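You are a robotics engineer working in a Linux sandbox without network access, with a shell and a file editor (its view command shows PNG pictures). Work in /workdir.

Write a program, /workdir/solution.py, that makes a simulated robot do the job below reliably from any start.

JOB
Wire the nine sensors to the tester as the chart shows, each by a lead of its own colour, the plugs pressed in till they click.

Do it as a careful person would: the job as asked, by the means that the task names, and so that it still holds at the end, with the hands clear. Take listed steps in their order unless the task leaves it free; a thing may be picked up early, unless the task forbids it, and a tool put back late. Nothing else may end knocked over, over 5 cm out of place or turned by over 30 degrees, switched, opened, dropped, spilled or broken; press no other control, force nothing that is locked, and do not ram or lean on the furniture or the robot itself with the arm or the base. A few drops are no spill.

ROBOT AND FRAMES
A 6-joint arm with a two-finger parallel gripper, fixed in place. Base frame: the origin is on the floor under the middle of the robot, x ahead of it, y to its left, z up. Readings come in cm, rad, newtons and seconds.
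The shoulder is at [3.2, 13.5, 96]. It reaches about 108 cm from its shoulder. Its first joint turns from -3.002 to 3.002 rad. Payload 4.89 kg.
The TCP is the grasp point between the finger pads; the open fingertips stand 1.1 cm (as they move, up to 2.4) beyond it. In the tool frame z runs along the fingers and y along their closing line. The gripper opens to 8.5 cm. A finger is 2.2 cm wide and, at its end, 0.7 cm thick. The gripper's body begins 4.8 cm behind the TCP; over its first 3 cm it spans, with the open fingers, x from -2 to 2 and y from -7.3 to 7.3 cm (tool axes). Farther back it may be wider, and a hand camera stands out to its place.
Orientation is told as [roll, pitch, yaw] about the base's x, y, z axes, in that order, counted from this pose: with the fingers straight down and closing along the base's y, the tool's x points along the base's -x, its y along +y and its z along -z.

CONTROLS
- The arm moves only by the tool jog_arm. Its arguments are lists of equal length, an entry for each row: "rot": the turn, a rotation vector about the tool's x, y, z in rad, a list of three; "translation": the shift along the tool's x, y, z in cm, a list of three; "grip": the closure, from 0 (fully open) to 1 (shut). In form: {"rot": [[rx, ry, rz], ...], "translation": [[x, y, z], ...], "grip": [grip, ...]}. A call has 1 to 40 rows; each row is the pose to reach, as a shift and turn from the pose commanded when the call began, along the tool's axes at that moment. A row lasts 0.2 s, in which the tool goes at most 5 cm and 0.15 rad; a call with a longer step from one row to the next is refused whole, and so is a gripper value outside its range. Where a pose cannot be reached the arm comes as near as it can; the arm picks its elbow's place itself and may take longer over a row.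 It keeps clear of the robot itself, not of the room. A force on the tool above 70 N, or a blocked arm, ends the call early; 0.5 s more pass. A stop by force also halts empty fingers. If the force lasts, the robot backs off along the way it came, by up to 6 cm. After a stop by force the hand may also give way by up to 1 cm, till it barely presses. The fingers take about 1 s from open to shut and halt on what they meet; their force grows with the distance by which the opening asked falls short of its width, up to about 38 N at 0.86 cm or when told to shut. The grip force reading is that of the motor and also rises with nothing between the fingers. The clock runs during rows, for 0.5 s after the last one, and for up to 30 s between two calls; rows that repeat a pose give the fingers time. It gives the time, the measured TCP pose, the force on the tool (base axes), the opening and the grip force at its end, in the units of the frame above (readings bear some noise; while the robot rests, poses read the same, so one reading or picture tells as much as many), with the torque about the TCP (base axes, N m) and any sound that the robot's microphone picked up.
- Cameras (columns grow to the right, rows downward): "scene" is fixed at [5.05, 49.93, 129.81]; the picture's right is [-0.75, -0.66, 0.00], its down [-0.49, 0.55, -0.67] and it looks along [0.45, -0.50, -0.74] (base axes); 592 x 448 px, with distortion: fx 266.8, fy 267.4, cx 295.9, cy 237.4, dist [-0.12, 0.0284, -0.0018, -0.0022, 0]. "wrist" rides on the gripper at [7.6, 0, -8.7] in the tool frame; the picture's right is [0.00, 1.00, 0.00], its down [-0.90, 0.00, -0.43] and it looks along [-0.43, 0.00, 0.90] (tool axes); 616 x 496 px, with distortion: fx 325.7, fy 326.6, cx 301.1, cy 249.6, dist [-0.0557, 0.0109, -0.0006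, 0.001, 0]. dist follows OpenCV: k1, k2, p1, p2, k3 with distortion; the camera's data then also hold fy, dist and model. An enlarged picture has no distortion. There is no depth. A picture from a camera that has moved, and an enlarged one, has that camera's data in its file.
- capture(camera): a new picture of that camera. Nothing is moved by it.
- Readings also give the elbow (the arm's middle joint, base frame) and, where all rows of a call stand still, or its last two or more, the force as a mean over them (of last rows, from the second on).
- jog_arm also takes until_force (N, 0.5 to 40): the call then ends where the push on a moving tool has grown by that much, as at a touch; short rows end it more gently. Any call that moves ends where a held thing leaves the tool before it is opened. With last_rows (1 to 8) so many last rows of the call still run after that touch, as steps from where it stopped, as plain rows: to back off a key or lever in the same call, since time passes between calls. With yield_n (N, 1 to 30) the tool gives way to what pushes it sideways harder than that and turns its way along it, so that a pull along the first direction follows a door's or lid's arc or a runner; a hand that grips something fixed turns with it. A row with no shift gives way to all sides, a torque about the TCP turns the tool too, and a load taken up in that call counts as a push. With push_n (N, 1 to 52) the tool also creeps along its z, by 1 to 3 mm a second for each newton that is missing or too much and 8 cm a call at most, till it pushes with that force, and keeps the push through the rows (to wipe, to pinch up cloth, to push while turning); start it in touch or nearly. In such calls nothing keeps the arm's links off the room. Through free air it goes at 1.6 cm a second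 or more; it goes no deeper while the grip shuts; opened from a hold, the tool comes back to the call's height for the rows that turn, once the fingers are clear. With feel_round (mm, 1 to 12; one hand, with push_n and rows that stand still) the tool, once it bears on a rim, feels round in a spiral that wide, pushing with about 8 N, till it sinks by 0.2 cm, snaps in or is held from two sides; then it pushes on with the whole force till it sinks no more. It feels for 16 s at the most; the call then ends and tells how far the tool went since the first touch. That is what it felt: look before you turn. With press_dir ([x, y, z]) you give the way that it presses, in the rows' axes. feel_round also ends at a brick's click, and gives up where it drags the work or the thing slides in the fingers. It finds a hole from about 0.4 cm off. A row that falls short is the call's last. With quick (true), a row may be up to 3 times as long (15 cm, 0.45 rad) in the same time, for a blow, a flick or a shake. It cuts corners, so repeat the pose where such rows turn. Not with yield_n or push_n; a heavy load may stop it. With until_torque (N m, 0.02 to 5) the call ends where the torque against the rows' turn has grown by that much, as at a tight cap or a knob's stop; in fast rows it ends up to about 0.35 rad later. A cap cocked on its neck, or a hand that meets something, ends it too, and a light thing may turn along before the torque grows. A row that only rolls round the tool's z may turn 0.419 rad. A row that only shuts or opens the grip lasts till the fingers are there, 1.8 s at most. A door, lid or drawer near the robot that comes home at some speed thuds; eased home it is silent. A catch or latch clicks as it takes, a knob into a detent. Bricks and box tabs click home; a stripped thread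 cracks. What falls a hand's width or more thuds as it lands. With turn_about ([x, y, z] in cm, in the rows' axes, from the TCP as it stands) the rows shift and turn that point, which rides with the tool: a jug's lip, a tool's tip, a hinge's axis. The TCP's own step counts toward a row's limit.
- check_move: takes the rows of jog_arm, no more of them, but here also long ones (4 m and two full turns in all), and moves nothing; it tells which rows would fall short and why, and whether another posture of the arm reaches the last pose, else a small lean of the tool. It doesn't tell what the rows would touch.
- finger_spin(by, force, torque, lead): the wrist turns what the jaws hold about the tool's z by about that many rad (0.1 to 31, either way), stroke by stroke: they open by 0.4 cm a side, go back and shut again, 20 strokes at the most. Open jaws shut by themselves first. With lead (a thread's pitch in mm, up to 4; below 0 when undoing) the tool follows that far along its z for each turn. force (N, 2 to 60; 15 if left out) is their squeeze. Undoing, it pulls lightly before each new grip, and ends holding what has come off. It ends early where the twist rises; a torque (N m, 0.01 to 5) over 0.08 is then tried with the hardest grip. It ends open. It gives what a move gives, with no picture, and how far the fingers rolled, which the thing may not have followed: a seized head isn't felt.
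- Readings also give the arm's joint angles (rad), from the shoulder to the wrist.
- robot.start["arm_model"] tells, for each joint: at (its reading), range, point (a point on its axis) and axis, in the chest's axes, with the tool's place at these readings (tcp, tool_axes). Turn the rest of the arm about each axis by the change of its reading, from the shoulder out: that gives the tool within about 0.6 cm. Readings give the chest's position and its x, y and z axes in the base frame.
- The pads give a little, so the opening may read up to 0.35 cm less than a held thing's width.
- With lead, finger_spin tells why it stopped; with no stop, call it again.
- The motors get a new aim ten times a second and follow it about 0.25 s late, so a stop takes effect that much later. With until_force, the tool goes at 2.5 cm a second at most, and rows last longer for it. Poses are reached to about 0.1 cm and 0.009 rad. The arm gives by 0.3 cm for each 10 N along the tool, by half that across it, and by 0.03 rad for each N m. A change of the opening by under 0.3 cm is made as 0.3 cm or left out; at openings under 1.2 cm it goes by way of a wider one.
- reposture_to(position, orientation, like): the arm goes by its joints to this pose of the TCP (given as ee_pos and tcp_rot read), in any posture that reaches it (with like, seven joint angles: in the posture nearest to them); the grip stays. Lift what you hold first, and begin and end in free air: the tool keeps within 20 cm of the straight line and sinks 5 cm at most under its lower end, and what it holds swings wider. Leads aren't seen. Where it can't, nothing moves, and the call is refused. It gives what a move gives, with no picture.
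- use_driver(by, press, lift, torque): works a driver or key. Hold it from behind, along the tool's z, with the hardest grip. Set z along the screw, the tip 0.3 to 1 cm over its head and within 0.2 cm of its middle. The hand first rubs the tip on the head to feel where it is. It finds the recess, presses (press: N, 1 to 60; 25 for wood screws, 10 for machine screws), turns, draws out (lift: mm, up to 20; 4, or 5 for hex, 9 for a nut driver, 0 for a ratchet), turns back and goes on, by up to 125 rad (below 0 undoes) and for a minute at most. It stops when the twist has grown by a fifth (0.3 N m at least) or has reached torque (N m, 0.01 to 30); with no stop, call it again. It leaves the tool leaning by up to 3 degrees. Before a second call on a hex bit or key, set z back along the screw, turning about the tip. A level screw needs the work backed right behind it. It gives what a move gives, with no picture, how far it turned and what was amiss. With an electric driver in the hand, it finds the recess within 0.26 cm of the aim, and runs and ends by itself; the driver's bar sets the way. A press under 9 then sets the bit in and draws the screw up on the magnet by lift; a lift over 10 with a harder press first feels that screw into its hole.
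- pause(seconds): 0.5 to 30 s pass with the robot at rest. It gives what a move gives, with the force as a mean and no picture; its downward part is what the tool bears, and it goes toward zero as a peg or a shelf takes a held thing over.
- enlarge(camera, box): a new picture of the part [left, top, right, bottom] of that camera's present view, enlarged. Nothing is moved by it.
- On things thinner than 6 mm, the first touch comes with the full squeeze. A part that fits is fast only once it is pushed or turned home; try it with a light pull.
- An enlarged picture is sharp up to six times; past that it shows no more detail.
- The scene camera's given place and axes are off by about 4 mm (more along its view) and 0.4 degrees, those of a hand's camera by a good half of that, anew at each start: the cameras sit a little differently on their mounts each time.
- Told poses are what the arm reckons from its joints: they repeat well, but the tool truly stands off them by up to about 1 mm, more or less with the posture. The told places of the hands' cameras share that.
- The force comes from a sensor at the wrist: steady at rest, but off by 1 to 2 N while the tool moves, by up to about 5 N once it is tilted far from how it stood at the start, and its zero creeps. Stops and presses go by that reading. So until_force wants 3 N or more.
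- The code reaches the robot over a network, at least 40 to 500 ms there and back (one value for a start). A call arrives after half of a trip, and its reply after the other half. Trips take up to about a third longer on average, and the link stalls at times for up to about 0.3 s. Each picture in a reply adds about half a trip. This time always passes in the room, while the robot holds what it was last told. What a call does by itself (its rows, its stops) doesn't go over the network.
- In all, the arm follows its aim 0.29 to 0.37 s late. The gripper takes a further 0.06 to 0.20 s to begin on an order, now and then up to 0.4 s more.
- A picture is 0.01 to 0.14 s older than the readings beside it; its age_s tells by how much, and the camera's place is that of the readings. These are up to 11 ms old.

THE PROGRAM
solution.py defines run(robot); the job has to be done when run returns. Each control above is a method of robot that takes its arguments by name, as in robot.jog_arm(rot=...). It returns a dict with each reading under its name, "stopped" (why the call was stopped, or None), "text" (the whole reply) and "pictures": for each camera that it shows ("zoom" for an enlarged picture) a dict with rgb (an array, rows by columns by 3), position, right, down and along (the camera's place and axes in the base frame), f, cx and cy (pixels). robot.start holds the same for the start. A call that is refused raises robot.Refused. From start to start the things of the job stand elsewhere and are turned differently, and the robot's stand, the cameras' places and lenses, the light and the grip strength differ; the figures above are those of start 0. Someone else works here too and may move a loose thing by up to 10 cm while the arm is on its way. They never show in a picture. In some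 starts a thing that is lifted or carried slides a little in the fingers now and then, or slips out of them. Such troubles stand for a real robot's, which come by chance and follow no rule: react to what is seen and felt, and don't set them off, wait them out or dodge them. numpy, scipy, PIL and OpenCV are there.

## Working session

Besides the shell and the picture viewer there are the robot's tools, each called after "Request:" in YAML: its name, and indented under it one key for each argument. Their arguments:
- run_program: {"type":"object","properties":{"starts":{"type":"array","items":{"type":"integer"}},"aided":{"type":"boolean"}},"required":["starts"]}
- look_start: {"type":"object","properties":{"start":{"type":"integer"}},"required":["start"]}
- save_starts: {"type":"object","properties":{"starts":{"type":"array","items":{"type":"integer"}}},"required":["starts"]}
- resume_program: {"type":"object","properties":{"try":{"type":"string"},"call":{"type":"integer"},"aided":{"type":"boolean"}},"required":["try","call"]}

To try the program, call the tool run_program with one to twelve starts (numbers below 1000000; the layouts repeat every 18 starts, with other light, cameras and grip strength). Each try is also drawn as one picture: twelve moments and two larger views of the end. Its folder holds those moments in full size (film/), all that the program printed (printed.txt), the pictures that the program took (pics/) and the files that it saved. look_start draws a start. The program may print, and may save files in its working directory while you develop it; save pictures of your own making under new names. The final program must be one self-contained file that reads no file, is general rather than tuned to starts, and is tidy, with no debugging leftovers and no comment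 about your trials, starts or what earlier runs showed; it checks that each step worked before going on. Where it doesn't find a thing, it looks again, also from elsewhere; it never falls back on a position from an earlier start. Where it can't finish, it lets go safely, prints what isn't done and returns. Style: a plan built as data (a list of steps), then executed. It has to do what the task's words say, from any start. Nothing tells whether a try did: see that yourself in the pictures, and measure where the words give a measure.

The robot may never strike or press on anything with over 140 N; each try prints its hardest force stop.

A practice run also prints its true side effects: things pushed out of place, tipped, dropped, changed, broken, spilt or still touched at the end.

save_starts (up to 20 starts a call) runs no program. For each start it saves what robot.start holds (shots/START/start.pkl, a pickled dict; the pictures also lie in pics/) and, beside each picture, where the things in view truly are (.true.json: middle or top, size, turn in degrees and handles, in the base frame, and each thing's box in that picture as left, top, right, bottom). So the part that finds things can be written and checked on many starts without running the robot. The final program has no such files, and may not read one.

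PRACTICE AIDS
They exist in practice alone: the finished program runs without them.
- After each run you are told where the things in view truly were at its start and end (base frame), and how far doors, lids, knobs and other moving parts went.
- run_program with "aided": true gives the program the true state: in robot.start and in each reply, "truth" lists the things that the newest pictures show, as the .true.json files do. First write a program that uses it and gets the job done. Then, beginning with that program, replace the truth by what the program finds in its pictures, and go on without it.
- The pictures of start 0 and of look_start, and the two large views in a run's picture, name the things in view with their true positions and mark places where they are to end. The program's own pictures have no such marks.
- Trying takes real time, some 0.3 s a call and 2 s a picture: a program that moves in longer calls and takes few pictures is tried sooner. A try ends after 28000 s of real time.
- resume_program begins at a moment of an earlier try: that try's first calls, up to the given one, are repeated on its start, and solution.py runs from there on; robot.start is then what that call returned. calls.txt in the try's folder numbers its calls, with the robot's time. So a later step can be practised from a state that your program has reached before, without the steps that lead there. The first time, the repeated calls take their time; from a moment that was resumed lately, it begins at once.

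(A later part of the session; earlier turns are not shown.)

```bash
cd /workdir && cat src/a_head.py src/b_view.py src/e_plugs.py
```

```text
"""Wire nine sensors to a tester with patch leads, as the chart behind the tester shows.

The wrist camera surveys the sockets and reads the chart. For each line of the chart the robot then
takes a lead of that colour by one plug, lays the other plug down in front of the sensors, presses the
first into the sensor, picks the second up and presses it into the tester.

Units are cm, rad and N. A pose is a pair (position, rotation matrix) in the base frame.
"""
import copy
import itertools
from dataclasses import dataclass

import cv2
import numpy as np
from scipy import ndimage, optimize
from scipy.spatial.transform import Rotation

UP = np.array([0.0, 0.0, 1.0])
TOOL_DOWN = np.diag([-1.0, 1.0, -1.0])

# The things of the job.
COLOURS = ("red", "yellow", "blue")
ROW_COLOURS = {"sensor": COLOURS * 3, "tester": tuple(c for c in COLOURS for _ in range(3))}
ROW_LABELS = {"sensor": "123456789", "tester": "ABCDEFGHJ"}
ROW_HEIGHT = {"sensor": 6.7, "tester": 7.0}      # socket mouths above the bench
EYE_RADIUS = {"sensor": 0.35, "tester": 0.7}     # uncoloured middle of a socket's coloured ring
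PITCH = 4.0
BENCH_Z = 74.0
HALF_BODY = np.array([0.7, 0.7, 1.4])            # a plug's body; its z points to the pin
BODY_ROUNDING = 0.2
PIN = 1.0
BOOT = 1.0
CABLE = 29.0

# The hand.
PAD_CORNER = np.array([1.1, 0.0, 2.4])           # a fingertip's corner on the camera's side
FINGER = 0.7                                     # a fingertip's thickness
FULL_OPENING = 8.5


class Trouble(Exception):
    """A step did not work."""


def unit(v):
    v = np.asarray(v, float)
    return v / np.linalg.norm(v, axis=-1, keepdims=True)


def turn(vector):
    return cv2.Rodrigues(np.asarray(vector, float))[0]


def turn_between(a, b):
    """The rotation vector, in the axes of a, that turns a into b."""
    return Rotation.from_matrix(a.T @ b).as_rotvec()


def heading(yaw):
    return np.array([np.cos(yaw), np.sin(yaw), 0.0])


def yaw_of(v):
    return float(np.arctan2(v[1], v[0]))


def wrap(angle):
    return (angle + np.pi) % (2 * np.pi) - np.pi


def tool_axes(yaw, pitch=0.0, roll=0.0):
    return Rotation.from_euler("xyz", [roll, pitch, yaw]).as_matrix() @ TOOL_DOWN


# ---------------------------------------------------------------- pictures

class View:
    """A picture with its camera. mount is the camera's error on its bracket: a shift and a turn."""

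    def __init__(self, picture, mount=np.zeros(6), balance=1.0):
        self.rgb = (picture["rgb"] * balance).astype(np.float32)
        self.smooth = cv2.GaussianBlur(self.rgb, (0, 0), 0.6)
        left, _, right = np.linalg.svd(np.array([picture[k] for k in ("right", "down", "along")], float).T)
        self.told = np.array(picture["position"], float), left @ right
        self.focal = np.array([picture["f"], picture.get("fy", picture["f"])], float)
        self.centre = np.array([picture["cx"], picture["cy"]], float)
        self.dist = np.array(picture.get("dist", np.zeros(5)), float)
        self.tints = {}
        self.remount(mount)

    def remount(self, mount):
        position, axes = self.told
        self.position = position + axes @ mount[:3]
        self.axes = axes @ turn(mount[3:])

    def distort(self, q):
        k1, k2, p1, p2, k3 = self.dist
        x, y = q[..., 0], q[..., 1]
        r2 = np.minimum(x * x + y * y, 4.0)
        gain = 1 + r2 * (k1 + r2 * (k2 + r2 * k3))
        return np.stack([x * gain + 2 * p1 * x * y + p2 * (r2 + 2 * x * x),
                         y * gain + 2 * p2 * x * y + p1 * (r2 + 2 * y * y)], -1)

    def pixel(self, points):
        c = (np.asarray(points, float) - self.position) @ self.axes
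        q = np.clip(c[..., :2] / np.maximum(c[..., 2:], 1e-3), -9, 9)
        return self.distort(q) * self.focal + self.centre

    def ray(self, pixels):
        seen = (np.asarray(pixels, float) - self.centre) / self.focal
        q = seen
        for _ in range(8):
            q = q + seen - self.distort(q)
        return unit(np.concatenate([q, np.ones_like(q[..., :1])], -1) @ self.axes.T)

    def at_height(self, pixels, z):
        ray = self.ray(pixels)
        return self.position + ray * (z - self.position[2]) / np.minimum(ray[..., 2:], -1e-3)

    def scale(self, point):
        """Pixels per cm at a point."""
        return self.focal[0] / max((point - self.position) @ self.axes[:, 2], 1.0)

    def shows(self, points, margin=2):
        p = self.pixel(points)
        return np.all((p >= margin) & (p < np.array(self.rgb.shape[1::-1]) - 1 - margin), -1)

    def tint(self, colour):
        """How strongly each pixel has the colour, whatever its brightness: about 0.5 where it has it."""
        if colour not in self.tints:
            self.tints[colour] = tint(self.smooth, colour)
        return self.tints[colour]

    def sample(self, image, points):
        return sample(image, self.pixel(points))


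def white_balance(rgb):
    """Channel gains that make the picture's nearly grey parts grey."""
    pixels = rgb.reshape(-1, 3).astype(float)
    top = pixels.max(1)
    greys = pixels[(top > 60) & (top < 240) & (pixels.min(1) > 0.7 * top)]
    return greys.mean() / greys.mean(0) if len(greys) > 1000 else np.ones(3)


def tint(rgb, colour):
    r, g, b = np.moveaxis(np.asarray(rgb, np.float32), -1, 0)
    if colour == "red":
        excess = r - np.maximum(1.3 * g, b)
    elif colour == "yellow":
        excess = np.minimum(np.minimum(r, g) - b, 3 * g - 1.5 * r)
    elif colour == "blue":
        excess = np.minimum(b - r, 1.3 * (b - g))
    else:
        excess = np.minimum(g - r, 2.5 * (g - b))
    return excess / (np.maximum(np.maximum(r, g), b) + 12)


def sample(image, pixels):
    """The image's values between its pixels; zero outside it."""
    at = [pixels[..., 1], pixels[..., 0]]
    if image.ndim == 2:
        return ndimage.map_coordinates(image, at, np.float32, order=1)
    return np.stack([ndimage.map_coordinates(image[..., k], at, np.float32, order=1) for k in range(3)], -1)


def disc(radius):
    size = 2 * max(int(round(radius)), 1) + 1
    return cv2.getStructuringElement(cv2.MORPH_ELLIPSE, (size, size))


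def work_centre(view):
    """Roughly where the coloured things on the green bench are, or None."""
    x, y = np.meshgrid(np.arange(-60, 110, 0.5), np.arange(-110, 110, 0.5), indexing="ij")
    ground = np.stack([x, y, np.full_like(x, BENCH_Z + 1)], -1)
    green = (view.sample(view.tint("green"), ground) > 0.25).astype(np.uint8)
    bench = ndimage.binary_fill_holes(cv2.morphologyEx(green, cv2.MORPH_CLOSE, disc(12)))
    bench &= (np.hypot(x, y) > 35) & (np.hypot(x, y) < 100)
    middles = []
    for colour in COLOURS:
        spots = ground[bench & (view.sample(view.tint(colour), ground) > 0.2)]
        if len(spots) > 10:
            middles.append(np.median(spots, 0))
    return np.mean(middles, 0) if middles else None


# ---------------------------------------------------------------- plugs

CABLE_TINT = {"red": -0.02, "yellow": 0.25, "blue": 0.1}     # a thin cable blurs into the green
FINGER_ROW = 0.03      # the fingers hide the wrist picture below this slope from its axis


@dataclass
class Plug:
    """A plug's body: z points to the pin, y along the line on which fingers close on it."""
    colour: str
    centre: np.ndarray
    axes: np.ndarray

    @property
    def way(self):
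        return self.axes[:, 2]

    @property
    def tip(self):
        return self.centre + (HALF_BODY[2] + PIN) * self.way

    @property
    def tail(self):
        return self.centre - (HALF_BODY[2] + BOOT) * self.way

    @property
    def lean(self):
        """In the tool's frame: 0 if it lies across the fingers, a right angle if it points along them."""
        return float(np.arctan2(self.way[2], self.way[0]))

    @property
    def fit_to_press(self):
        """In the tool's frame: whether the hand would stay off a socket while the plug goes home in it."""
        return 0.65 < self.lean < 1.6 and -0.6 < (PAD_CORNER - self.centre) @ self.way < HALF_BODY[2] - 0.05

    def rolled(self, angle):
        return Plug(self.colour, self.centre, self.axes @ turn(angle * UP))

    def carried(self, pose):
        """The plug, given in the tool's frame, in the base frame."""
        return Plug(self.colour, pose[0] + pose[1] @ self.centre, pose[1] @ self.axes)

    def seen_from(self, pose):
        """The plug, given in the base frame, in the tool's frame."""
        return Plug(self.colour, (self.centre - pose[0]) @ pose[1], pose[1].T @ self.axes)


def level_plug(colour, centre, way):
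    """A plug with its y level."""
    side = unit(np.cross(way, UP + [1e-6, 0, 0]))
    return Plug(colour, np.asarray(centre, float), np.stack([np.cross(side, way), side, way], 1))


def plug_in_hand(colour, lean, centre=(-0.5, 0.0, 2.3)):
    """A plug between the fingers, in the tool's frame."""
    return Plug(colour, np.multiply(centre, [1, 0, 1]), turn([0, np.pi / 2 - lean, 0]))


def seated_plug(colour, mouth):
    return level_plug(colour, mouth + HALF_BODY[2] * UP, -UP)


def above_fingers(view, points, margin=25):
    c = (points - view.position) @ view.axes
    return view.shows(points, margin) & (c[..., 1] < FINGER_ROW * c[..., 2])


def directions(dips):
    return np.array([np.cos(dip) * heading(yaw) - np.sin(dip) * UP for dip in dips
                     for yaw in np.linspace(-np.pi, np.pi, max(4, int(48 * np.cos(dip))), endpoint=False)])


def thick_places(views, colour, heights):
    """Points at these heights where every view shows something of the colour as thick as a plug."""
    places = None
    for view in views:
        depth = cv2.distanceTransform((view.tint(colour) > 0.2).astype(np.uint8), cv2.DIST_L2, 5)
        if places is None:
            pixels = np.argwhere(depth > 2.5)[:, ::-1]
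            places = np.vstack([view.at_height(pixels, height) for height in heights])
        away = (places - view.position) @ view.axes[:, 2]
        places = places[view.sample(depth, places) * away / view.focal[0] > 0.5]
    grain = np.array([0.2, 0.2, 0.01])
    return np.unique(np.round(places / grain), axis=0) * grain


def likeness(view, colour, places, ways):
    """How much a view looks like a plug at each place, pointing each way: a body, a black boot, a bare pin."""
    light, green = view.rgb.max(2), view.tint("green") > 0.25
    dark = np.clip(1.4 - 2.2 * light / (np.median(light[green]) if green.any() else 150), 0, 1)
    member = np.clip(view.tint(colour) / 0.2 - 0.5, 0, 1)
    sides = unit(np.cross(ways, (places - view.position)[:, None]))

    def probe(image, along, across):
        return view.sample(image, np.array([places[:, None] + a * ways + b * sides for a in along for b in across]))

    body = probe(member, (-1.2, -0.6, 0, 0.6, 1.2), (-0.5, 0.5)).mean(0)
    boot = probe(dark * (1 - member), (-1.8, -2.0, -2.2), (0,))
    cord = probe(member, (-2.8,), (-0.1, 0.1)).max(0)
    pin = probe(np.maximum(member, dark), (1.9, 2.3, 2.8), (-0.4, 0, 0.4)).mean(0)
    flanks = probe(np.maximum(member, dark), (-2.1,), (-0.75, 0.75)).mean(0)
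    beside = probe(member, (-0.8, 0.8), (-1.1, 1.1)).mean(0)
    score = 2 * body + (boot.max(0) + boot.mean(0)) / 2 + 0.4 * cord - 0.6 * pin - 0.4 * flanks - 0.4 * beside
    return score * (body > 0.75) * (boot.max(0) > 0.3)


def spot_plugs(views, colour, places, ways):
    """The plugs at any of the places."""
    if not len(places):
        return []
    score = np.vstack([np.mean([likeness(view, colour, some, ways) for view in views], 0)
                       for some in np.array_split(places, 1 + len(places) * len(ways) // 50000)])
    found = []
    while score.max() > 2.0:
        at, way = np.unravel_index(score.argmax(), score.shape)
        found.append(level_plug(colour, places[at], ways[way]))
        score[np.all(np.abs((places - places[at]) @ found[-1].axes) < [2.0, 1.2, 2.2], 1)] = 0
    return found


def plug_parts():
    """Points on the plug's convex parts, from the cable to the pin."""
    def rings(*profile):
        return np.vstack([radius * directions([0])[::2] + z * UP for radius, z in profile])

    ball = directions(np.radians(np.arange(-84, 90, 12)))[1::2]
    end = HALF_BODY[2]
    return {"cable": rings((0.2, -end - BOOT - 0.6), (0.2, -end - BOOT)),
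            "boot": rings((0.283, -end - BOOT), (0.387, -end)),
            "body": np.copysign([0.47, 0.47, end - BODY_ROUNDING], ball) + BODY_ROUNDING * ball,
            "pin": rings((0.25, end), (0.25, end + PIN - 0.25), (0.13, end + PIN))}


PLUG_PARTS = plug_parts()


def outline(view, plug, names):
    """Points, in the plug's frame, on the visible outline of these parts, and its normals in the picture."""
    eye = (view.position - plug.centre) @ plug.way
    points, normals, nearer = [], [], []
    for name, part in sorted(PLUG_PARTS.items(), key=lambda item: max(eye - item[1][:, 2].max(), item[1][:, 2].min() - eye)):
        pixels = view.pixel(plug.centre + part @ plug.axes.T).astype(np.float32)
        hull = cv2.convexHull(pixels, returnPoints=False).ravel()
        if name in names:
            loop = np.append(hull, hull[0])
            sides = np.diff(pixels[loop], axis=0)
            lengths = np.append(0, np.cumsum(np.linalg.norm(sides, axis=1)))
            marks = np.arange(1.0, lengths[-1], 2.0)
            rim = np.stack([np.interp(marks, lengths, column[loop]) for column in (*part.T, *pixels.T)], 1)
            free = np.array([all(cv2.pointPolygonTest(cover, tuple(pixel), True) < -2.0 for cover in nearer)
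                             for pixel in rim[:, 3:]], bool)
            points.append(rim[free, :3])
            normals.append(unit(sides[np.searchsorted(lengths, marks[free]) - 1])[:, ::-1] * [1, -1])
        nearer.append(pixels[hull])
    return np.vstack(points), np.vstack(normals)


def outline_edges(view, plug, reach, gripped=False):
    """Outline points, their normals, and the pixels of the picture's edges within reach of them.

    A wide search finds where the body's colour ends; a narrow one the steepest change."""
    wide = reach > 0.15
    points, normals = outline(view, plug, ("body",) if wide else ("cable", "boot", "body"))
    usable = points[:, 2] > -HALF_BODY[2] - BOOT - 0.01
    if gripped:
        usable &= np.abs(points[:, 2]) > HALF_BODY[2] - BODY_ROUNDING
    points, normals = points[usable], normals[usable]
    steps = np.linspace(-1, 1, 41) * max(reach * view.scale(plug.centre), 2.0)
    base = view.pixel(plug.centre + points @ plug.axes.T)
    profile = sample(view.smooth, base[:, None] + normals[:, None] * steps[:, None])
    if wide:
        middle = (profile[:, :6].mean(1) + profile[:, -6:].mean(1)) / 2
        member = tint(profile, plug.colour) > np.clip(tint(middle, plug.colour), 0.05, 0.3)[:, None]
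        edge = np.argmax(np.cumsum(2.0 * member - 1, 1), 1)
        good = member.any(1)
    else:
        change = np.linalg.norm(np.diff(ndimage.gaussian_filter1d(profile, 0.6 / (steps[1] - steps[0]), 1), axis=1), axis=2)
        edge = change.argmax(1)
        good = change.max(1) > 2.5 * (steps[1] - steps[0])
    good &= (edge > 0) & (edge < len(steps) - 2)
    pixels = base + normals * (steps[edge] + (steps[1] - steps[0]) / 2)[:, None]
    return points[good], normals[good], pixels[good], len(points)


def fit_plug(views, plug, slack, reaches=(0.7, 0.4, 0.2, 0.15, 0.1), gripped=False):
    """Fit a plug to its outline in the views; also gives the share of the outline that matches.

    slack is how far the plug may be off along and about its own axes."""
    def moved(x):
        return Plug(plug.colour, plug.centre + plug.axes @ x[:3], plug.axes @ turn(x[3:]))

    def misses(x):
        body = moved(x)
        return np.concatenate([np.sum((pixels - view.pixel(body.centre + points @ body.axes.T)) * normals, 1) / view.scale(plug.centre)
                               for view, (points, normals, pixels, _) in zip(views, edges)])

    x, stiffness = np.zeros(6), np.diag(np.asarray(slack, float) ** -2)
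    for reach in reaches:
        edges = [outline_edges(view, moved(x), reach, gripped) for view in views]
        for _ in range(4):
            gaps = misses(x)
            slopes = np.stack([(misses(x + 1e-4 * e) - gaps) / 1e-4 for e in np.eye(6)], 1)
            weighted = slopes.T / (1 + (gaps / (reach / 4)) ** 2) / (reach / 2) ** 2
            x = x - np.linalg.solve(weighted @ slopes + stiffness, weighted @ gaps + stiffness @ x)
    return moved(x), np.sum(np.abs(misses(x)) < 0.6 * reaches[-1]) / max(sum(e[3] for e in edges), 1)


FLAT_SLACK = (0.02, 2.0, 2.0, 1.0, 0.01, 0.01)
LOOSE_SLACK = (2.0, 2.0, 2.0, 1.0, 1.0, 0.5)


def lying_plugs(view, in_sight):
    """The plugs that lie flat on the bench. in_sight tells which places count."""
    found = []
    green = (view.tint("green") > 0.25).astype(np.float32)
    for colour in COLOURS:
        places = thick_places([view], colour, [BENCH_Z + HALF_BODY[0]])
        on_bench = view.sample(green, places[:, None] + 2.5 * directions([0])).mean(1) > 0.2
        for plug in spot_plugs([view], colour, places[on_bench & in_sight(view, places)], directions([0])):
            plug, match = fit_plug([view], plug, FLAT_SLACK)
            found += [plug] * bool(match > 0.5)
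    return found


def plugs_in_space(views, colour, heights, dips, allowed):
    """The plugs of a colour that all the views show, however they lie, best match first."""
    places = thick_places(views, colour, heights)
    fits = []
    for plug in spot_plugs(views, colour, places[allowed(places)], directions(dips)):
        rolled = (fit_plug(views, plug.rolled(roll), LOOSE_SLACK) for roll in (0, 0.5, -0.5))
        fits.append(max(rolled, key=lambda fit: fit[1]))
    say("  fits", [(plug.centre, round(match, 2)) for plug, match in fits])
    return [plug for plug, match in sorted(fits, key=lambda fit: -fit[1]) if match > 0.6]


def plug_up_close(view, plug):
    """A loose plug as a close view shows it, or None. The hand may have pressed it flat by its cable."""
    way = heading(yaw_of(plug.way))
    flat = level_plug(plug.colour, [*plug.centre[:2], BENCH_Z + HALF_BODY[0]], way)
    best, best_match = fit_plug([view], flat, FLAT_SLACK)
    say("  flat", best_match)
    for start in (plug, best.rolled(0.5), best.rolled(-0.5)):
        if best_match < 0.85:
            seen, match = fit_plug([view], start, LOOSE_SLACK)
            if match - 0.1 > best_match and min(seen.tip[2], seen.centre[2] - 0.4) > BENCH_Z - 0.1:
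                best, best_match = seen, match - 0.1
    say("  close", best_match)
    return best if best_match > 0.4 else None


def gripped_plug(view, pose, guess, roll):
    """Where the plug sits between the fingers, in the tool's frame, or None if it is not seen clearly."""
    best, best_match = None, 0.85
    starts = [plug_in_hand(guess.colour, guess.lean, guess.centre)]
    starts += [plug_in_hand(guess.colour, lean)
               for lean in sorted(np.arange(-0.1, 1.6, 0.2), key=lambda lean: abs(lean - guess.lean))]
    for shift, start in itertools.product((0, -0.8, 0.8, -1.5, 1.5), starts):
        plug = Plug(guess.colour, start.centre + shift * start.way, start.axes).rolled(roll).carried(pose)
        plug, _ = fit_plug([view], plug, (0.01, 0.1, 1.0, 0.01, 0.01, 0.01), (0.5, 0.25), gripped=True)
        plug, match = fit_plug([view], plug, (9, 9, 9, 0.02, 9, 0.01), (0.15, 0.1, 0.06, 0.04), gripped=True)
        if match > best_match:
            best, best_match = plug.seen_from(pose), match
        if match > 0.95:
            break
    say("  held", best and (best.centre, round(np.degrees(best.lean), 1).item()), best_match)
    return best


def joined(view, plug, other):
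    """Whether a cable runs from one plug to the other, as far as the view can tell."""
    cable = np.uint8(view.tint(plug.colour) > CABLE_TINT[plug.colour])
    cable[int(view.centre[1] + 3 * FINGER_ROW * view.focal[1]):] = 1
    patches = cv2.connectedComponents(cv2.dilate(cable, disc(0.5 * view.scale(plug.centre))))[1]
    ends = ndimage.map_coordinates(patches, view.pixel([plug.tail, other.tail]).T[::-1], order=0)
    return ends[0] == ends[1] != 0


def stands(view, plug):
    """Whether a view shows an upright plug just there, and no higher."""
    _, match = fit = fit_plug([view], plug, (0.05, 0.05, 1.0, 0.01, 0.01, 1.0))
    return match > 0.5 and abs(fit[0].centre[2] - plug.centre[2]) < 0.2
```

```bash
cd /workdir && cat src/f_arm.py src/g_cell.py src/h_choose.py
```

```text
# ---------------------------------------------------------------- the arm

class Linkage:
    """Where the arm's wrist and elbow are for a pose of the tool, in the posture that it starts in."""

    def __init__(self, reading):
        model = reading["arm_model"]
        point = np.array(model["point"]) + reading["chest position"]
        side = np.array(model["axis"][1])
        self.base = point[0]
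        self.wrist_offset = (point[5] - point[0]) @ side
        self.upper_arm = np.linalg.norm(np.cross(point[3] - point[1], side))
        self.forearm = np.linalg.norm(np.cross(point[4] - point[3], side))
        self.wrist_link = abs((point[6] - point[5]) @ model["axis"][5])
        self.tool_link = abs((np.add(model["tcp"], reading["chest position"]) - point[5]) @ model["axis"][6])
        self.spin_limit = model["range"][6][1]

    def bearing(self, wrist):
        """The way the arm points when its wrist is at a place."""
        radius = np.linalg.norm((wrist - self.base)[:2])
        return yaw_of(wrist - self.base) - np.arcsin(min(self.wrist_offset / radius, 1.0))

    def solve(self, pose):
        """Points along the wrist and forearm, or None if the pose is out of reach."""
        position, axes = pose
        wrist = position - self.tool_link * axes[:, 2]
        side = np.cross(UP, heading(self.bearing(wrist)))
        if np.linalg.norm((wrist - self.base)[:2]) < self.wrist_offset + 14 or abs(side @ axes[:, 2]) > 0.95:
            return None
        back = unit(np.cross(side, axes[:, 2]))
        bend = wrist + self.wrist_link * back
        end = bend - self.wrist_offset * side
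        span = np.linalg.norm(end - self.base)
        spin = -np.arctan2(back @ axes[:, 1], back @ axes[:, 0])
        shortest = 22 if end[2] > self.base[2] else 31
        if not shortest < span < self.upper_arm + self.forearm - 1.0 or abs(spin) > self.spin_limit - 0.12:
            return None
        along = (end - self.base) / span
        share = (span ** 2 + self.upper_arm ** 2 - self.forearm ** 2) / (2 * span)
        elbow = self.base + share * along + np.sqrt(self.upper_arm ** 2 - share ** 2) * np.cross(along, side)
        if side @ axes[:, 2] < -0.8 and back @ unit(end - elbow) > -0.85:     # the hand folds against the forearm
            return None
        return np.array([wrist, (wrist + bend) / 2, bend, (bend + end) / 2, end, (3 * end + elbow) / 4])

    def reaches(self, pose):
        return self.solve(pose) is not None

    def angles(self, pose):
        """Yaw, pitch and roll, with the yaw counted on from the arm's bearing so that it never wraps."""
        roll, pitch, yaw = Rotation.from_matrix(pose[1] @ TOOL_DOWN).as_euler("xyz")
        middle = self.bearing(pose[0] - self.tool_link * pose[1][:, 2])
        return np.array([middle + wrap(yaw - middle), pitch, roll])

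    def rows(self, poses, step=4.5, swing=0.13, eased=False):
        """Poses from just after the first through the others, at most step and swing apart.

        Eased rows change their speed slowly, so that a hanging lead does not swing."""
        states = [np.concatenate([pose[0], self.angles(pose)]) for pose in poses]
        rows = states[:1]
        for start, goal in zip(states, states[1:]):
            count = max(np.linalg.norm((goal - start)[:3]) / step, np.linalg.norm((goal - start)[3:]) / swing, 1)
            rows += list(np.linspace(start, goal, int(np.ceil(count)) + 1)[1:])
        for span in (4, 5) if eased else ():
            padded = np.pad(rows, ((span - 1, span - 1), (0, 0)), "edge")
            rows = np.lib.stride_tricks.sliding_window_view(padded, span, axis=0).mean(-1)
        return [(row[:3], tool_axes(*row[3:])) for row in rows[1:]]


class Arm:
    """The robot's controls, in base-frame poses."""

    def __init__(self, robot):
        self.robot = robot
        self.linkage = Linkage(robot.start)
        self.mount = np.zeros(6)
        self.balance = white_balance(robot.start["pictures"]["wrist"]["rgb"])
        self.clicked = False
        self.note(robot.start)
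        self.aim = self.pose
        self.opening = min(self.width, FULL_OPENING)

    def note(self, reading):
        self.reading = reading
        roll, pitch, yaw = reading["tcp_rot"]
        self.pose = np.array(reading["ee_pos"], float), tool_axes(yaw, pitch, roll)
        self.force = np.array(reading["ft_force"], float)
        self.width = reading["width"]
        self.clicked |= any(sound in str(reading.get("heard")) for sound in ("snap", "click"))

    def jog(self, poses, **options):
        """One call with a row for each pose. Tells whether it got to the last one."""
        position, axes = self.aim
        grip = float(np.clip(1 - self.opening / FULL_OPENING, 0, 1))
        try:
            self.note(self.robot.jog_arm(rot=[turn_between(axes, r).tolist() for _, r in poses],
                                         translation=[((p - position) @ axes).tolist() for p, _ in poses],
                                         grip=[grip] * len(poses), **options))
        except self.robot.Refused as refusal:
            raise Trouble(f"a move was refused ({refusal})") from refusal
        lag, twist = self.pose[0] - poses[-1][0], turn_between(poses[-1][1], self.pose[1])
        arrived = not self.reading["stopped"] and "out of reach" not in self.reading["text"]
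        if not arrived or np.linalg.norm(lag) > 1.0 + 0.05 * np.linalg.norm(self.force):
            self.aim = self.pose
        elif np.linalg.norm(poses[-1][0] - position) > 3:
            self.aim = (poses[-1][0] + np.clip(lag / 3, -0.3, 0.3),
                        poses[-1][1] @ turn(np.clip(twist / 3, -0.008, 0.008)))
        else:
            self.aim = poses[-1]
        return arrived

    def move(self, *goals, step=4.5, swing=0.13, eased=False, **options):
        """Go through the poses on straight lines. Tells whether it got to the last one."""
        poses = self.linkage.rows((self.aim, *goals), step, swing, eased)
        return all(self.jog(poses[k:k + 40], **options) for k in range(0, len(poses), 40))

    def set_opening(self, opening):
        self.opening = opening
        self.jog([self.aim])

    def look(self):
        return View(self.robot.capture(camera="wrist")["pictures"]["wrist"], self.mount, self.balance)

    def look_closely(self, point, size=240):
        """An enlarged wrist picture about a point."""
        start = self.robot.start
        roll, pitch, yaw = start["tcp_rot"]
        in_tool = (point - self.pose[0]) @ self.pose[1]
        middle = View(start["pictures"]["wrist"]).pixel(start["ee_pos"] + tool_axes(yaw, pitch, roll) @ in_tool)
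        half = np.array([0.5, 0.4]) * size
        middle = np.clip(middle, half, np.array(start["pictures"]["wrist"]["rgb"].shape[1::-1]) - half - 1)
        box = [int(edge) for edge in (*(middle - half), *(middle + half))]
        return View(self.robot.enlarge(camera="wrist", box=box)["pictures"]["zoom"], self.mount, self.balance)


# ---------------------------------------------------------------- what is where

CELL = 0.15            # the bench map's grain
ROW_BOX = {"sensor": np.array([[-2.5, -21.0, -7.0], [2.5, 21.0, -4.0]]),
           "tester": np.array([[-3.3, -20.0, -7.0], [3.3, 20.0, 0.0]])}
SENSORS_BOX = np.array([[-1.3, -17.3, -7.0], [1.3, 17.3, 0.0]])
ARCHES_BOX = np.array([[-1.0, -20.0, 0.0], [12.0, 20.0, 14.0]])     # where the cables of wired leads may stand
LINK_RADII = np.array([5.8, 4.5, 5.8, 4.5, 5.8, 4.5])


def hand_spheres(opening):
    """The hand as spheres (x, y, z, radius) in the tool frame: its finger ends, and the rest."""
    ends, rest = [], []
    for side in (-1, 1):
        ends += [(x, side * (opening / 2 + 0.35), z, 0.35) for x in (-0.8, 0, 0.8) for z in (2.1, 1.3, 0.5)]
        ends += [(0, side * (opening / 2 + 0.7), z, 0.7) for z in (1.2, 0.3, -0.6)]
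        rest += [(0, side * y, z, r) for y, z, r in ((opening / 2 + 1.6, -2.4, 1.5), (opening / 4 + 3.6, -4.6, 1.4),
                                                     (5.4, -7.0, 1.3), (1.8, -5.5, 2.0), (2.2, -8.0, 2.0))]
        rest += [(x, side * 0.9, z, 0.6) for x, z in ((-4.95, -8.45), (-4.95, -11.5), (8.4, -8.6), (7.0, -9.3))]
        rest += [(x, side * 1.5, -10.2, 1.0) for x in (-2.5, 2.5)]
    rest += [(0, 0, -6.8, 2.0), (8.2, 0, -10, 1.6), (5.3, 0, -11.3, 1.0)]
    rest += [(0, 0, z, 3.9) for z in (-12.5, -15, -17.5, -20)]
    return np.array(ends), np.array(rest)


def box_distance(points, box):
    out = np.maximum(box[0] - points, points - box[1])
    return np.linalg.norm(np.maximum(out, 0), axis=-1) + np.minimum(out.max(-1), 0)


@dataclass
class Lead:
    """A loose lead, seen from one plug, with as much of its cable as could be followed."""
    plug: Plug
    mate: Plug | None
    cable: np.ndarray

    @property
    def curl(self):
        """From -1 to 1: whether the other end lies right or left of the way that the cable sets out."""
        end = self.mate.tail if self.mate else self.cable[-1]
        return float(np.clip((end - self.plug.tail) @ np.cross(self.plug.way, UP) / 2, -1, 1))

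    @property
    def coiled(self):
        return np.linalg.norm(self.cable - self.plug.tail, axis=1).max() < min(10.0, 0.3 * len(self.cable) - 2)

    @property
    def plugs(self):
        return [self.plug] + [self.mate] * (self.mate is not None)


class Bench:
    """The rack, the chart, the plugs that are in, and a map of the loose leads."""

    def __init__(self, linkage, rows, chart):
        self.linkage, self.rows, self.chart = linkage, rows, chart
        self.frame = rows["sensor"]
        self.seated = {}      # for each socket with a plug, the yaw of the hand that pressed it in
        self.loose = []
        self.mishaps = []     # places where something did not work
        self.corner = np.array([-36.0, -66.0])
        back, left = np.meshgrid(np.arange(-36, 34, CELL), np.arange(-66, 66, CELL), indexing="ij")
        self.ground = self.place(back, left, 0.3)
        self.paint = np.zeros(back.shape, np.uint8)
        self.top = np.zeros(back.shape, np.uint8)

    def place(self, back, left, height):
        """The point that far behind and left of the middle sensor, and that high above the bench."""
        local = np.broadcast_arrays(back, left, height + BENCH_Z - self.frame.middle[2])
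        return self.frame.middle + np.stack(local, -1) @ self.frame.axes.T

    def socket(self, end):
        """The mouth of a socket, named by its row and its index."""
        return self.rows[end[0]].socket(end[1])

    def cells(self, points):
        index = np.round((self.frame.local(points)[..., :2] - self.corner) / CELL).astype(int)
        return tuple(np.moveaxis(np.clip(index, 0, np.array(self.top.shape) - 1), -1, 0))

    def distance(self, points):
        """From each point to the nearest thing that stands on the bench."""
        sheet = (points - self.chart.origin) @ self.chart.axes
        gaps = [box_distance(row.local(points), ROW_BOX[kind]) for kind, row in self.rows.items()]
        gaps += [box_distance(self.frame.local(points), SENSORS_BOX), box_distance(sheet, CHART_BOX)]
        mouths = np.reshape([self.socket(end) for end in self.seated], (-1, 3))
        plugs = box_distance(points[..., None, :] - mouths, np.outer([0, 4.2], UP)) - 0.8
        return np.min(gaps + [plugs.min(-1, initial=99)], 0)

    def clearance(self, pose, opening, fingers=True, arches=False):
        """The least gap between the robot and the bench or what stands on it; negative if out of reach."""
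        links = self.linkage.solve(pose)
        if links is None:
            return -99.0
        ends, rest = hand_spheres(opening)
        spheres = np.vstack([ends, rest]) if fingers else rest
        points = np.vstack([pose[0] + spheres[:, :3] @ pose[1].T, links])
        gaps = np.minimum(self.distance(points), points[:, 2] - BENCH_Z)
        if arches and self.seated:
            gaps = np.minimum(gaps, box_distance(self.frame.local(points), ARCHES_BOX))
        return float(np.min(gaps - np.concatenate([spheres[:, 3], LINK_RADII])))

    def in_sight(self, view, points):
        """Which points on the bench a view shows steeply, and not behind the fingers, rack or chart."""
        slope = (view.position - points) / (view.position - points)[..., 2:]
        seen = above_fingers(view, points) & (np.linalg.norm(slope, axis=-1) < 1.45)
        for height in (0, 3, 6, 9, 12) if self.seated else (0, 3, 6):
            back, left, _ = np.moveaxis(self.frame.local(points + height * slope), -1, 0)
            seen &= (back < -1.6) | (np.abs(left) > 18)
        sheet, eye = (points - self.chart.origin) @ self.chart.axes, (view.position - self.chart.origin) @ self.chart.axes
        across = eye[0] + (sheet[..., 0] - eye[0]) * eye[2] / np.maximum(eye[2] - sheet[..., 2], 1e-3)
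        return seen & ((sheet[..., 2] > 0) | (np.abs(across) > CHART_BOX[1, 0]))

    def update(self, view):
        """Replace what is known of the part of the bench that a view shows."""
        seen = self.in_sight(view, self.ground)
        pixels = view.pixel(self.ground[seen])
        green = np.zeros_like(self.top)
        green[seen] = sample(view.tint("green"), pixels) > 0.3
        known = cv2.findNonZero(self.top | cv2.morphologyEx(green, cv2.MORPH_OPEN, disc(5)))
        if known is not None:
            cv2.fillConvexPoly(self.top, cv2.convexHull(known), 1)
        red, yellow, blue = (sample(view.tint(colour), pixels) for colour in COLOURS)
        # A thin red cable blurs into the green and then looks brownish.
        self.paint[seen] = np.select([red > np.maximum(yellow - 0.4, -0.12), yellow > 0.25, blue > 0.1], [1, 2, 3])
        fresh = lying_plugs(view, self.in_sight)
        self.loose = fresh + [old for old in self.loose
                              if not self.in_sight(view, np.array([old.tip, old.tail])).all()
                              and all(np.linalg.norm(old.centre - new.centre) > 1.2 for new in fresh)]

    def trace(self, plug):
        """Follow a loose plug's cable on the map."""
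        paint = cv2.GaussianBlur(np.float32(self.paint == COLOURS.index(plug.colour) + 1), (0, 0), 1.2)
        kin = [other for other in self.loose if other.colour == plug.colour and other is not plug]
        bends = np.linspace(-0.7, 0.7, 15)
        points, yaw = [plug.tail], yaw_of(-plug.way)
        while len(points) < 2.2 * CABLE:
            for other in kin if len(points) > 1.5 * CABLE else ():
                if np.linalg.norm(other.tail - points[-1]) < 1.2:
                    return Lead(plug, other, np.array(points))
            ahead = points[-1] + np.array([np.outer([0.4, 0.8, 1.2], heading(yaw + bend)) for bend in bends])
            score = paint[self.cells(ahead)].mean(1) * (1 - 0.6 * bends ** 2)
            if score.max() < 0.08:
                break
            yaw += bends[score.argmax()]
            points.append(points[-1] + 0.5 * heading(yaw))
        beside = [other for other in kin if np.linalg.norm(other.tail - plug.tail) < 5 and other.way @ plug.way > 0.95]
        return Lead(plug, next(iter(beside), None), np.array(points))

    def without(self, lead):
        """The map's paint with a lead taken away."""
        paint = self.paint.copy()
        for points, width in [(lead.cable, 1.3)] + [([plug.tail, plug.tip], 3.0) for plug in lead.plugs]:
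            line = np.int32(self.cells(np.array(points))[::-1]).T
            cv2.polylines(paint, [line.copy()], False, 0, int(width / CELL))
        return paint

    def take(self, lead):
        self.paint = self.without(lead)
        self.loose = [plug for plug in self.loose if all(plug is not end for end in lead.plugs)]

    def mapped(self, plug):
        """Whether the map already has something of a plug's colour where it lies."""
        return self.paint[self.cells(plug.centre)] == COLOURS.index(plug.colour) + 1

    def setback(self, place):
        """A cost that steers a new attempt away from what failed before."""
        return sum(3.0 for mishap in self.mishaps if np.linalg.norm((mishap - place)[:2]) < 2.5)

    def within_reach(self, pose):
        """The pose, drawn toward the bench's front as far as the arm needs."""
        poses = ((pose[0] - step * self.frame.axes[:, 0], pose[1]) for step in np.arange(0, 45, 1.5))
        return next((p for p in poses if self.linkage.reaches(p)), pose)

    def room(self, paint):
        """For each cell, the distance to the nearest lead or edge."""
        return cv2.distanceTransform(np.uint8((self.top > 0) & (paint == 0)), cv2.DIST_L2, 5) * CELL

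    def route(self, start, goal, opening):
        """Poses that lead from start to goal well clear of everything."""
        ways = [[goal]]
        for inward, rise in itertools.product((1.0, 0.85), (0, 5, 10, 16, 24)):
            level = max(start[0][2], goal[0][2]) + rise
            ways.append([(np.array([*(inward * p[:2]), level]), axes) for p, axes in (start, goal)] + [goal])
        for arches in (True, False):
            ends = [min(2.5, *(self.clearance(pose, opening, arches=a) for pose in (start, goal))) for a in (False, arches)]
            for way in ways:
                if all(self.clearance(pose, opening, arches=a) >= max(wanted, -20) - 0.15
                       for pose in self.linkage.rows([start, *way], 3, 0.2) for a, wanted in zip((False, arches), ends)):
                    return way
        raise Trouble("no free way for the arm")


# ---------------------------------------------------------------- choices

CAMERA = np.array([7.6, 0.0, -8.7])
SIGHT = unit([-0.12, 0.0, 1.0])      # the middle of the wrist picture's part that the fingers leave free
GRASP_OPENING = 2.6
HANG = 26.3                          # from a held plug's centre down to the tip of the hanging one
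LOOP = 6.0                           # and how far behind the upright hand it hangs
ALONGSIDE = np.radians(105)          # the hand's yaw to the rack while it lays a lead along the sensors
REGRIP_COST = 5.0                    # of having to set a plug down and grasp it anew


@dataclass
class Grasp:
    """How the hand takes a plug. The frame's x runs along the plug, and the hand comes in along its z.

    The hand leans back over the cable, so that it is nearly upright once the plug is."""
    cost: float
    frame: np.ndarray
    lean: float
    floor: float

    def pose(self, plug, standoff=0.0):
        axes = self.frame @ turn([0, self.lean, 0])
        # The pads end short of the plug's shoulder, or they would land on the socket before it does.
        forth = np.clip(0.8 - PAD_CORNER[0] * np.cos(self.lean), 0, 0.25)
        tips = plug.centre + self.frame @ [forth, 0, 0.9 - PAD_CORNER[0] * abs(np.sin(self.lean))]
        tips[2] = max(tips[2], self.floor + np.abs(axes[2, :2]) @ [PAD_CORNER[0], GRASP_OPENING / 2 + FINGER - 0.4])
        return tips - PAD_CORNER[2] * axes[:, 2] - standoff * self.frame[:, 2], axes


def raised(pose, height):
    return pose[0] + height * UP, pose[1]


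def backed(pose, distance):
    return pose[0] - distance * pose[1][:, 2], pose[1]


def viewpoint(target, distance, yaw, pitch):
    axes = tool_axes(yaw, pitch)
    return target - axes @ (CAMERA + distance * SIGHT), axes


def upright_pose(held, tip, yaw):
    """The pose that sets a held plug upright with its tip at a place; the cable leaves toward yaw."""
    axes = tool_axes(yaw, held.lean - np.pi / 2)
    return tip - axes @ held.tip, axes


def hanging_pose(bench, held, place, height, yaw):
    """The pose in which a lead, held at that height above the bench, hangs over a place."""
    middle = bench.linkage.bearing(place - LOOP * heading(yaw))
    yaw = np.clip(yaw, middle - 2.7, middle + 2.7)
    centre = np.array([*place[:2], BENCH_Z + height]) - LOOP * heading(yaw)
    return bench.within_reach((centre - tool_axes(yaw) @ held.centre, tool_axes(yaw)))


def possible_grasps(bench, plug, wished_lean):
    """Grasps of a plug that lies, leans or dangles, whatever is around it."""
    dip = np.arcsin(-plug.way[2]) * (plug.way[2] < -0.35)
    floor = 0.22 + (plug.centre[2] - HALF_BODY[0] if not dip and plug.centre[2] > BENCH_Z + 2.5 else BENCH_Z)
    beside = [unit((bench.socket(end) - plug.centre) * [1, 1, 0]) for end in bench.seated
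              if np.linalg.norm(bench.socket(end) - plug.centre) < 7 and ROW_COLOURS[end[0]][end[1]] == plug.colour]
    rolls, skews = (range(-180, 180, 10), (0,)) if dip else (range(-18, 19, 6), range(-16, 17, 8))
    for roll, skew in itertools.product(rolls, skews):
        frame = tool_axes(yaw_of(-plug.way) + np.radians(skew), -dip) @ turn([np.radians(roll), 0, 0])
        if dip:
            # Square to the plug's faces, from above, and beside the loop that it dangles from.
            along, across = frame[:, 1] @ plug.axes[:, :2]
            cost = 2 * abs(along * across) + 1 + frame[2, 2] + sum(2 * abs(frame[:, 2] @ way) for way in beside)
        else:
            cost = 0.25 * abs(roll) + 0.08 * abs(skew)
        for lean in (*range(60 if dip else wished_lean, 44, -5), *range(30, -46, -15)):
            firm = lean >= 45 and (dip or abs(roll) <= 6)
            more = 0.14 * max(wished_lean - lean, 0) if firm else REGRIP_COST + 0.02 * abs(lean - 15)
            yield Grasp(cost + more, frame, np.radians(lean), floor)


def choose_grasp(bench, plug, wished_lean=60):
    """The best way to grasp a loose plug, or None."""
    others = [other for other in bench.loose if 1.0 < np.linalg.norm(other.centre - plug.centre) < 20]
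    spheres = np.vstack(hand_spheres(GRASP_OPENING))
    best = None
    for grasp in sorted(possible_grasps(bench, plug, wished_lean), key=lambda grasp: grasp.cost):
        if best and best.cost <= grasp.cost:
            break
        pose, near = grasp.pose(plug), grasp.pose(plug, 2)
        points = pose[0] + spheres[:, :3] @ pose[1].T
        if pose[1][2, 2] > -0.4 or not bench.linkage.reaches(near) or min(bench.distance(points) - spheres[:, 3]) < 0.1:
            continue
        gap = min(bench.clearance(p, GRASP_OPENING, fingers=False)
                  for p in (pose, near, bench.within_reach(raised(near, 6))))
        crowd = [box_distance((points - o.centre) @ o.axes, [-HALF_BODY, HALF_BODY]) - spheres[:, 3] for o in others]
        grasp.cost += 2 * max(0.0, 1.4 - gap) + 25 * max(0.0, 0.2 - np.min(crowd, initial=1.0))
        if gap > 0.6 and (best is None or grasp.cost < best.cost):
            best = grasp
    return best


def choose_yaw(bench, held, socket, wish):
    """(cost, yaw): the way the cable is to leave the hand while it presses a held plug into a socket."""
    stubs = np.reshape([bench.socket(end) + height * UP for end in bench.seated for height in (3.8, 5.3)], (-1, 3))
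    spheres = np.vstack(hand_spheres(GRASP_OPENING))
    best = np.inf, None
    for swivel in sorted(np.radians(np.arange(-172.5, 181, 7.5)), key=abs):
        if best[0] <= abs(swivel):
            break
        pose = upright_pose(held, socket - PIN * UP, wish + swivel)
        gap = min(bench.clearance(p, GRASP_OPENING, fingers=False) for p in (pose, raised(pose, 6), backed(pose, 3)))
        points = pose[0] + spheres[:, :3] @ pose[1].T
        near = np.min(np.linalg.norm(stubs[:, None] - points, axis=2) - spheres[:, 3], initial=9)
        cost = abs(swivel) + 2 * max(0.0, 1.5 - near) + max(0.0, 2.0 - gap)
        if gap > 0.4 and cost < best[0]:
            best = cost, bench.linkage.angles(pose)[0]
    if best[1] is None:
        raise Trouble("there is no room for the hand at the socket")
    return best


def choose_lane(bench, sensor, lead):
    """(cost, lane): the way from a sensor to where the lead's free plug is to lie.

    A cable's curl should keep it off the sensors, and a coil's should have the plug dangle in front of them."""
    room, socket = bench.room(bench.without(lead)), bench.frame.socket(sensor)
    options = []
    for side in (-1, 1):
        cramped, _ = choose_yaw(bench, plug_in_hand(lead.plug.colour, 1.0), socket, bench.frame.yaw + side * ALONGSIDE)
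        base = 3 * (cramped - side * lead.curl + 1) if lead.coiled else 1.5 * (cramped + side * lead.curl + 1)
        base += 1.5 * (side * (sensor - bench.chart.wiring[sensor]) < 0)
        for slant in (26, 30, 34, 38, 42):
            way = heading(bench.frame.yaw + side * np.radians(90 + slant))
            track = room[bench.cells(socket + np.outer(np.arange(14, 29), way))]
            cost = base + np.mean(np.maximum(0, 5.0 - track) ** 2) + 0.05 * abs(slant - 34)
            options.append((cost + bench.setback(socket + 20 * way), way))
    return min(options, key=lambda option: option[0])


def choose_lead(bench, sensor):
    """(cost, lead): the best of the loose leads of a sensor's colour; the lead is None if none can be got at."""
    colour, options = ROW_COLOURS["sensor"][sensor], []
    for plug in bench.loose:
        if plug.colour == colour and (grasp := choose_grasp(bench, plug)):
            lead = bench.trace(plug)
            back, left, _ = bench.frame.local(lead.cable).T
            in_the_way = np.mean((back < -5) & (np.abs(left) < 32))
            # Another lead that lies across this one is lifted with it, and stays on if it is near the hand.
            line = np.vstack([np.linspace(plug.tip, plug.tail, 16), lead.cable])
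            covered = ~np.isin(bench.paint[bench.cells(line)], (0, COLOURS.index(colour) + 1))
            crossed = bench.room(bench.without(lead))[bench.cells(lead.cable[:14])].min() < 0.9
            cost = grasp.cost + choose_lane(bench, sensor, lead)[0] + bench.setback(plug.centre)
            cost += 2 * (lead.mate is None) + 3 * min(covered.sum(), 2) + 8 * covered[:28].any() + 3 * crossed
            options.append((cost - 4 * in_the_way + 0.1 * back.mean(), lead))
    return min(options, key=lambda option: option[0], default=(30.0, None))


def choose_spot(bench, near):
    """A free place in front of the sensors for a plug, and the way for its cable to lie from there."""
    room, options = bench.room(bench.paint), []
    for left, side in itertools.product(range(-36, 37, 3), (-1, 1)):
        place, way = bench.place(-11.5, left, 0), heading(bench.frame.yaw + side * np.radians(96))
        track = room[bench.cells(place + np.outer(np.arange(-4, 22), way))]
        cost = np.mean(np.maximum(0, 5.0 - track) ** 2) + 0.02 * np.linalg.norm(place + 16 * way - near)
        options.append((cost + 0.04 * abs(left + 8 * side) + bench.setback(place), place, way))
    return min(options, key=lambda option: option[0])[1:]


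def choose_order(bench):
    """The sensors in the order that costs least.

    The tester's plugs grow as one run, so that the hand can always lean over empty sockets there."""
    sensor_of = {socket: sensor for sensor, socket in bench.chart.wiring.items()}

    def extended(run, socket):
        total, order, state = run
        state = copy.copy(state)
        cost, lead = choose_lead(state, sensor_of[socket])
        if lead:
            state.take(lead)
        state.seated = state.seated | {("sensor", sensor_of[socket]): 0.0, ("tester", socket): 0.0}
        return total + cost - len(order) * (lead is None), order + [sensor_of[socket]], state

    runs = [(0.0, [], bench)] * 10
    for size in range(1, 10):
        runs = [min(extended(runs[first + 1], first), extended(runs[first], first + size - 1), key=lambda run: run[0])
                for first in range(10 - size)]
    return runs[0][1]
```

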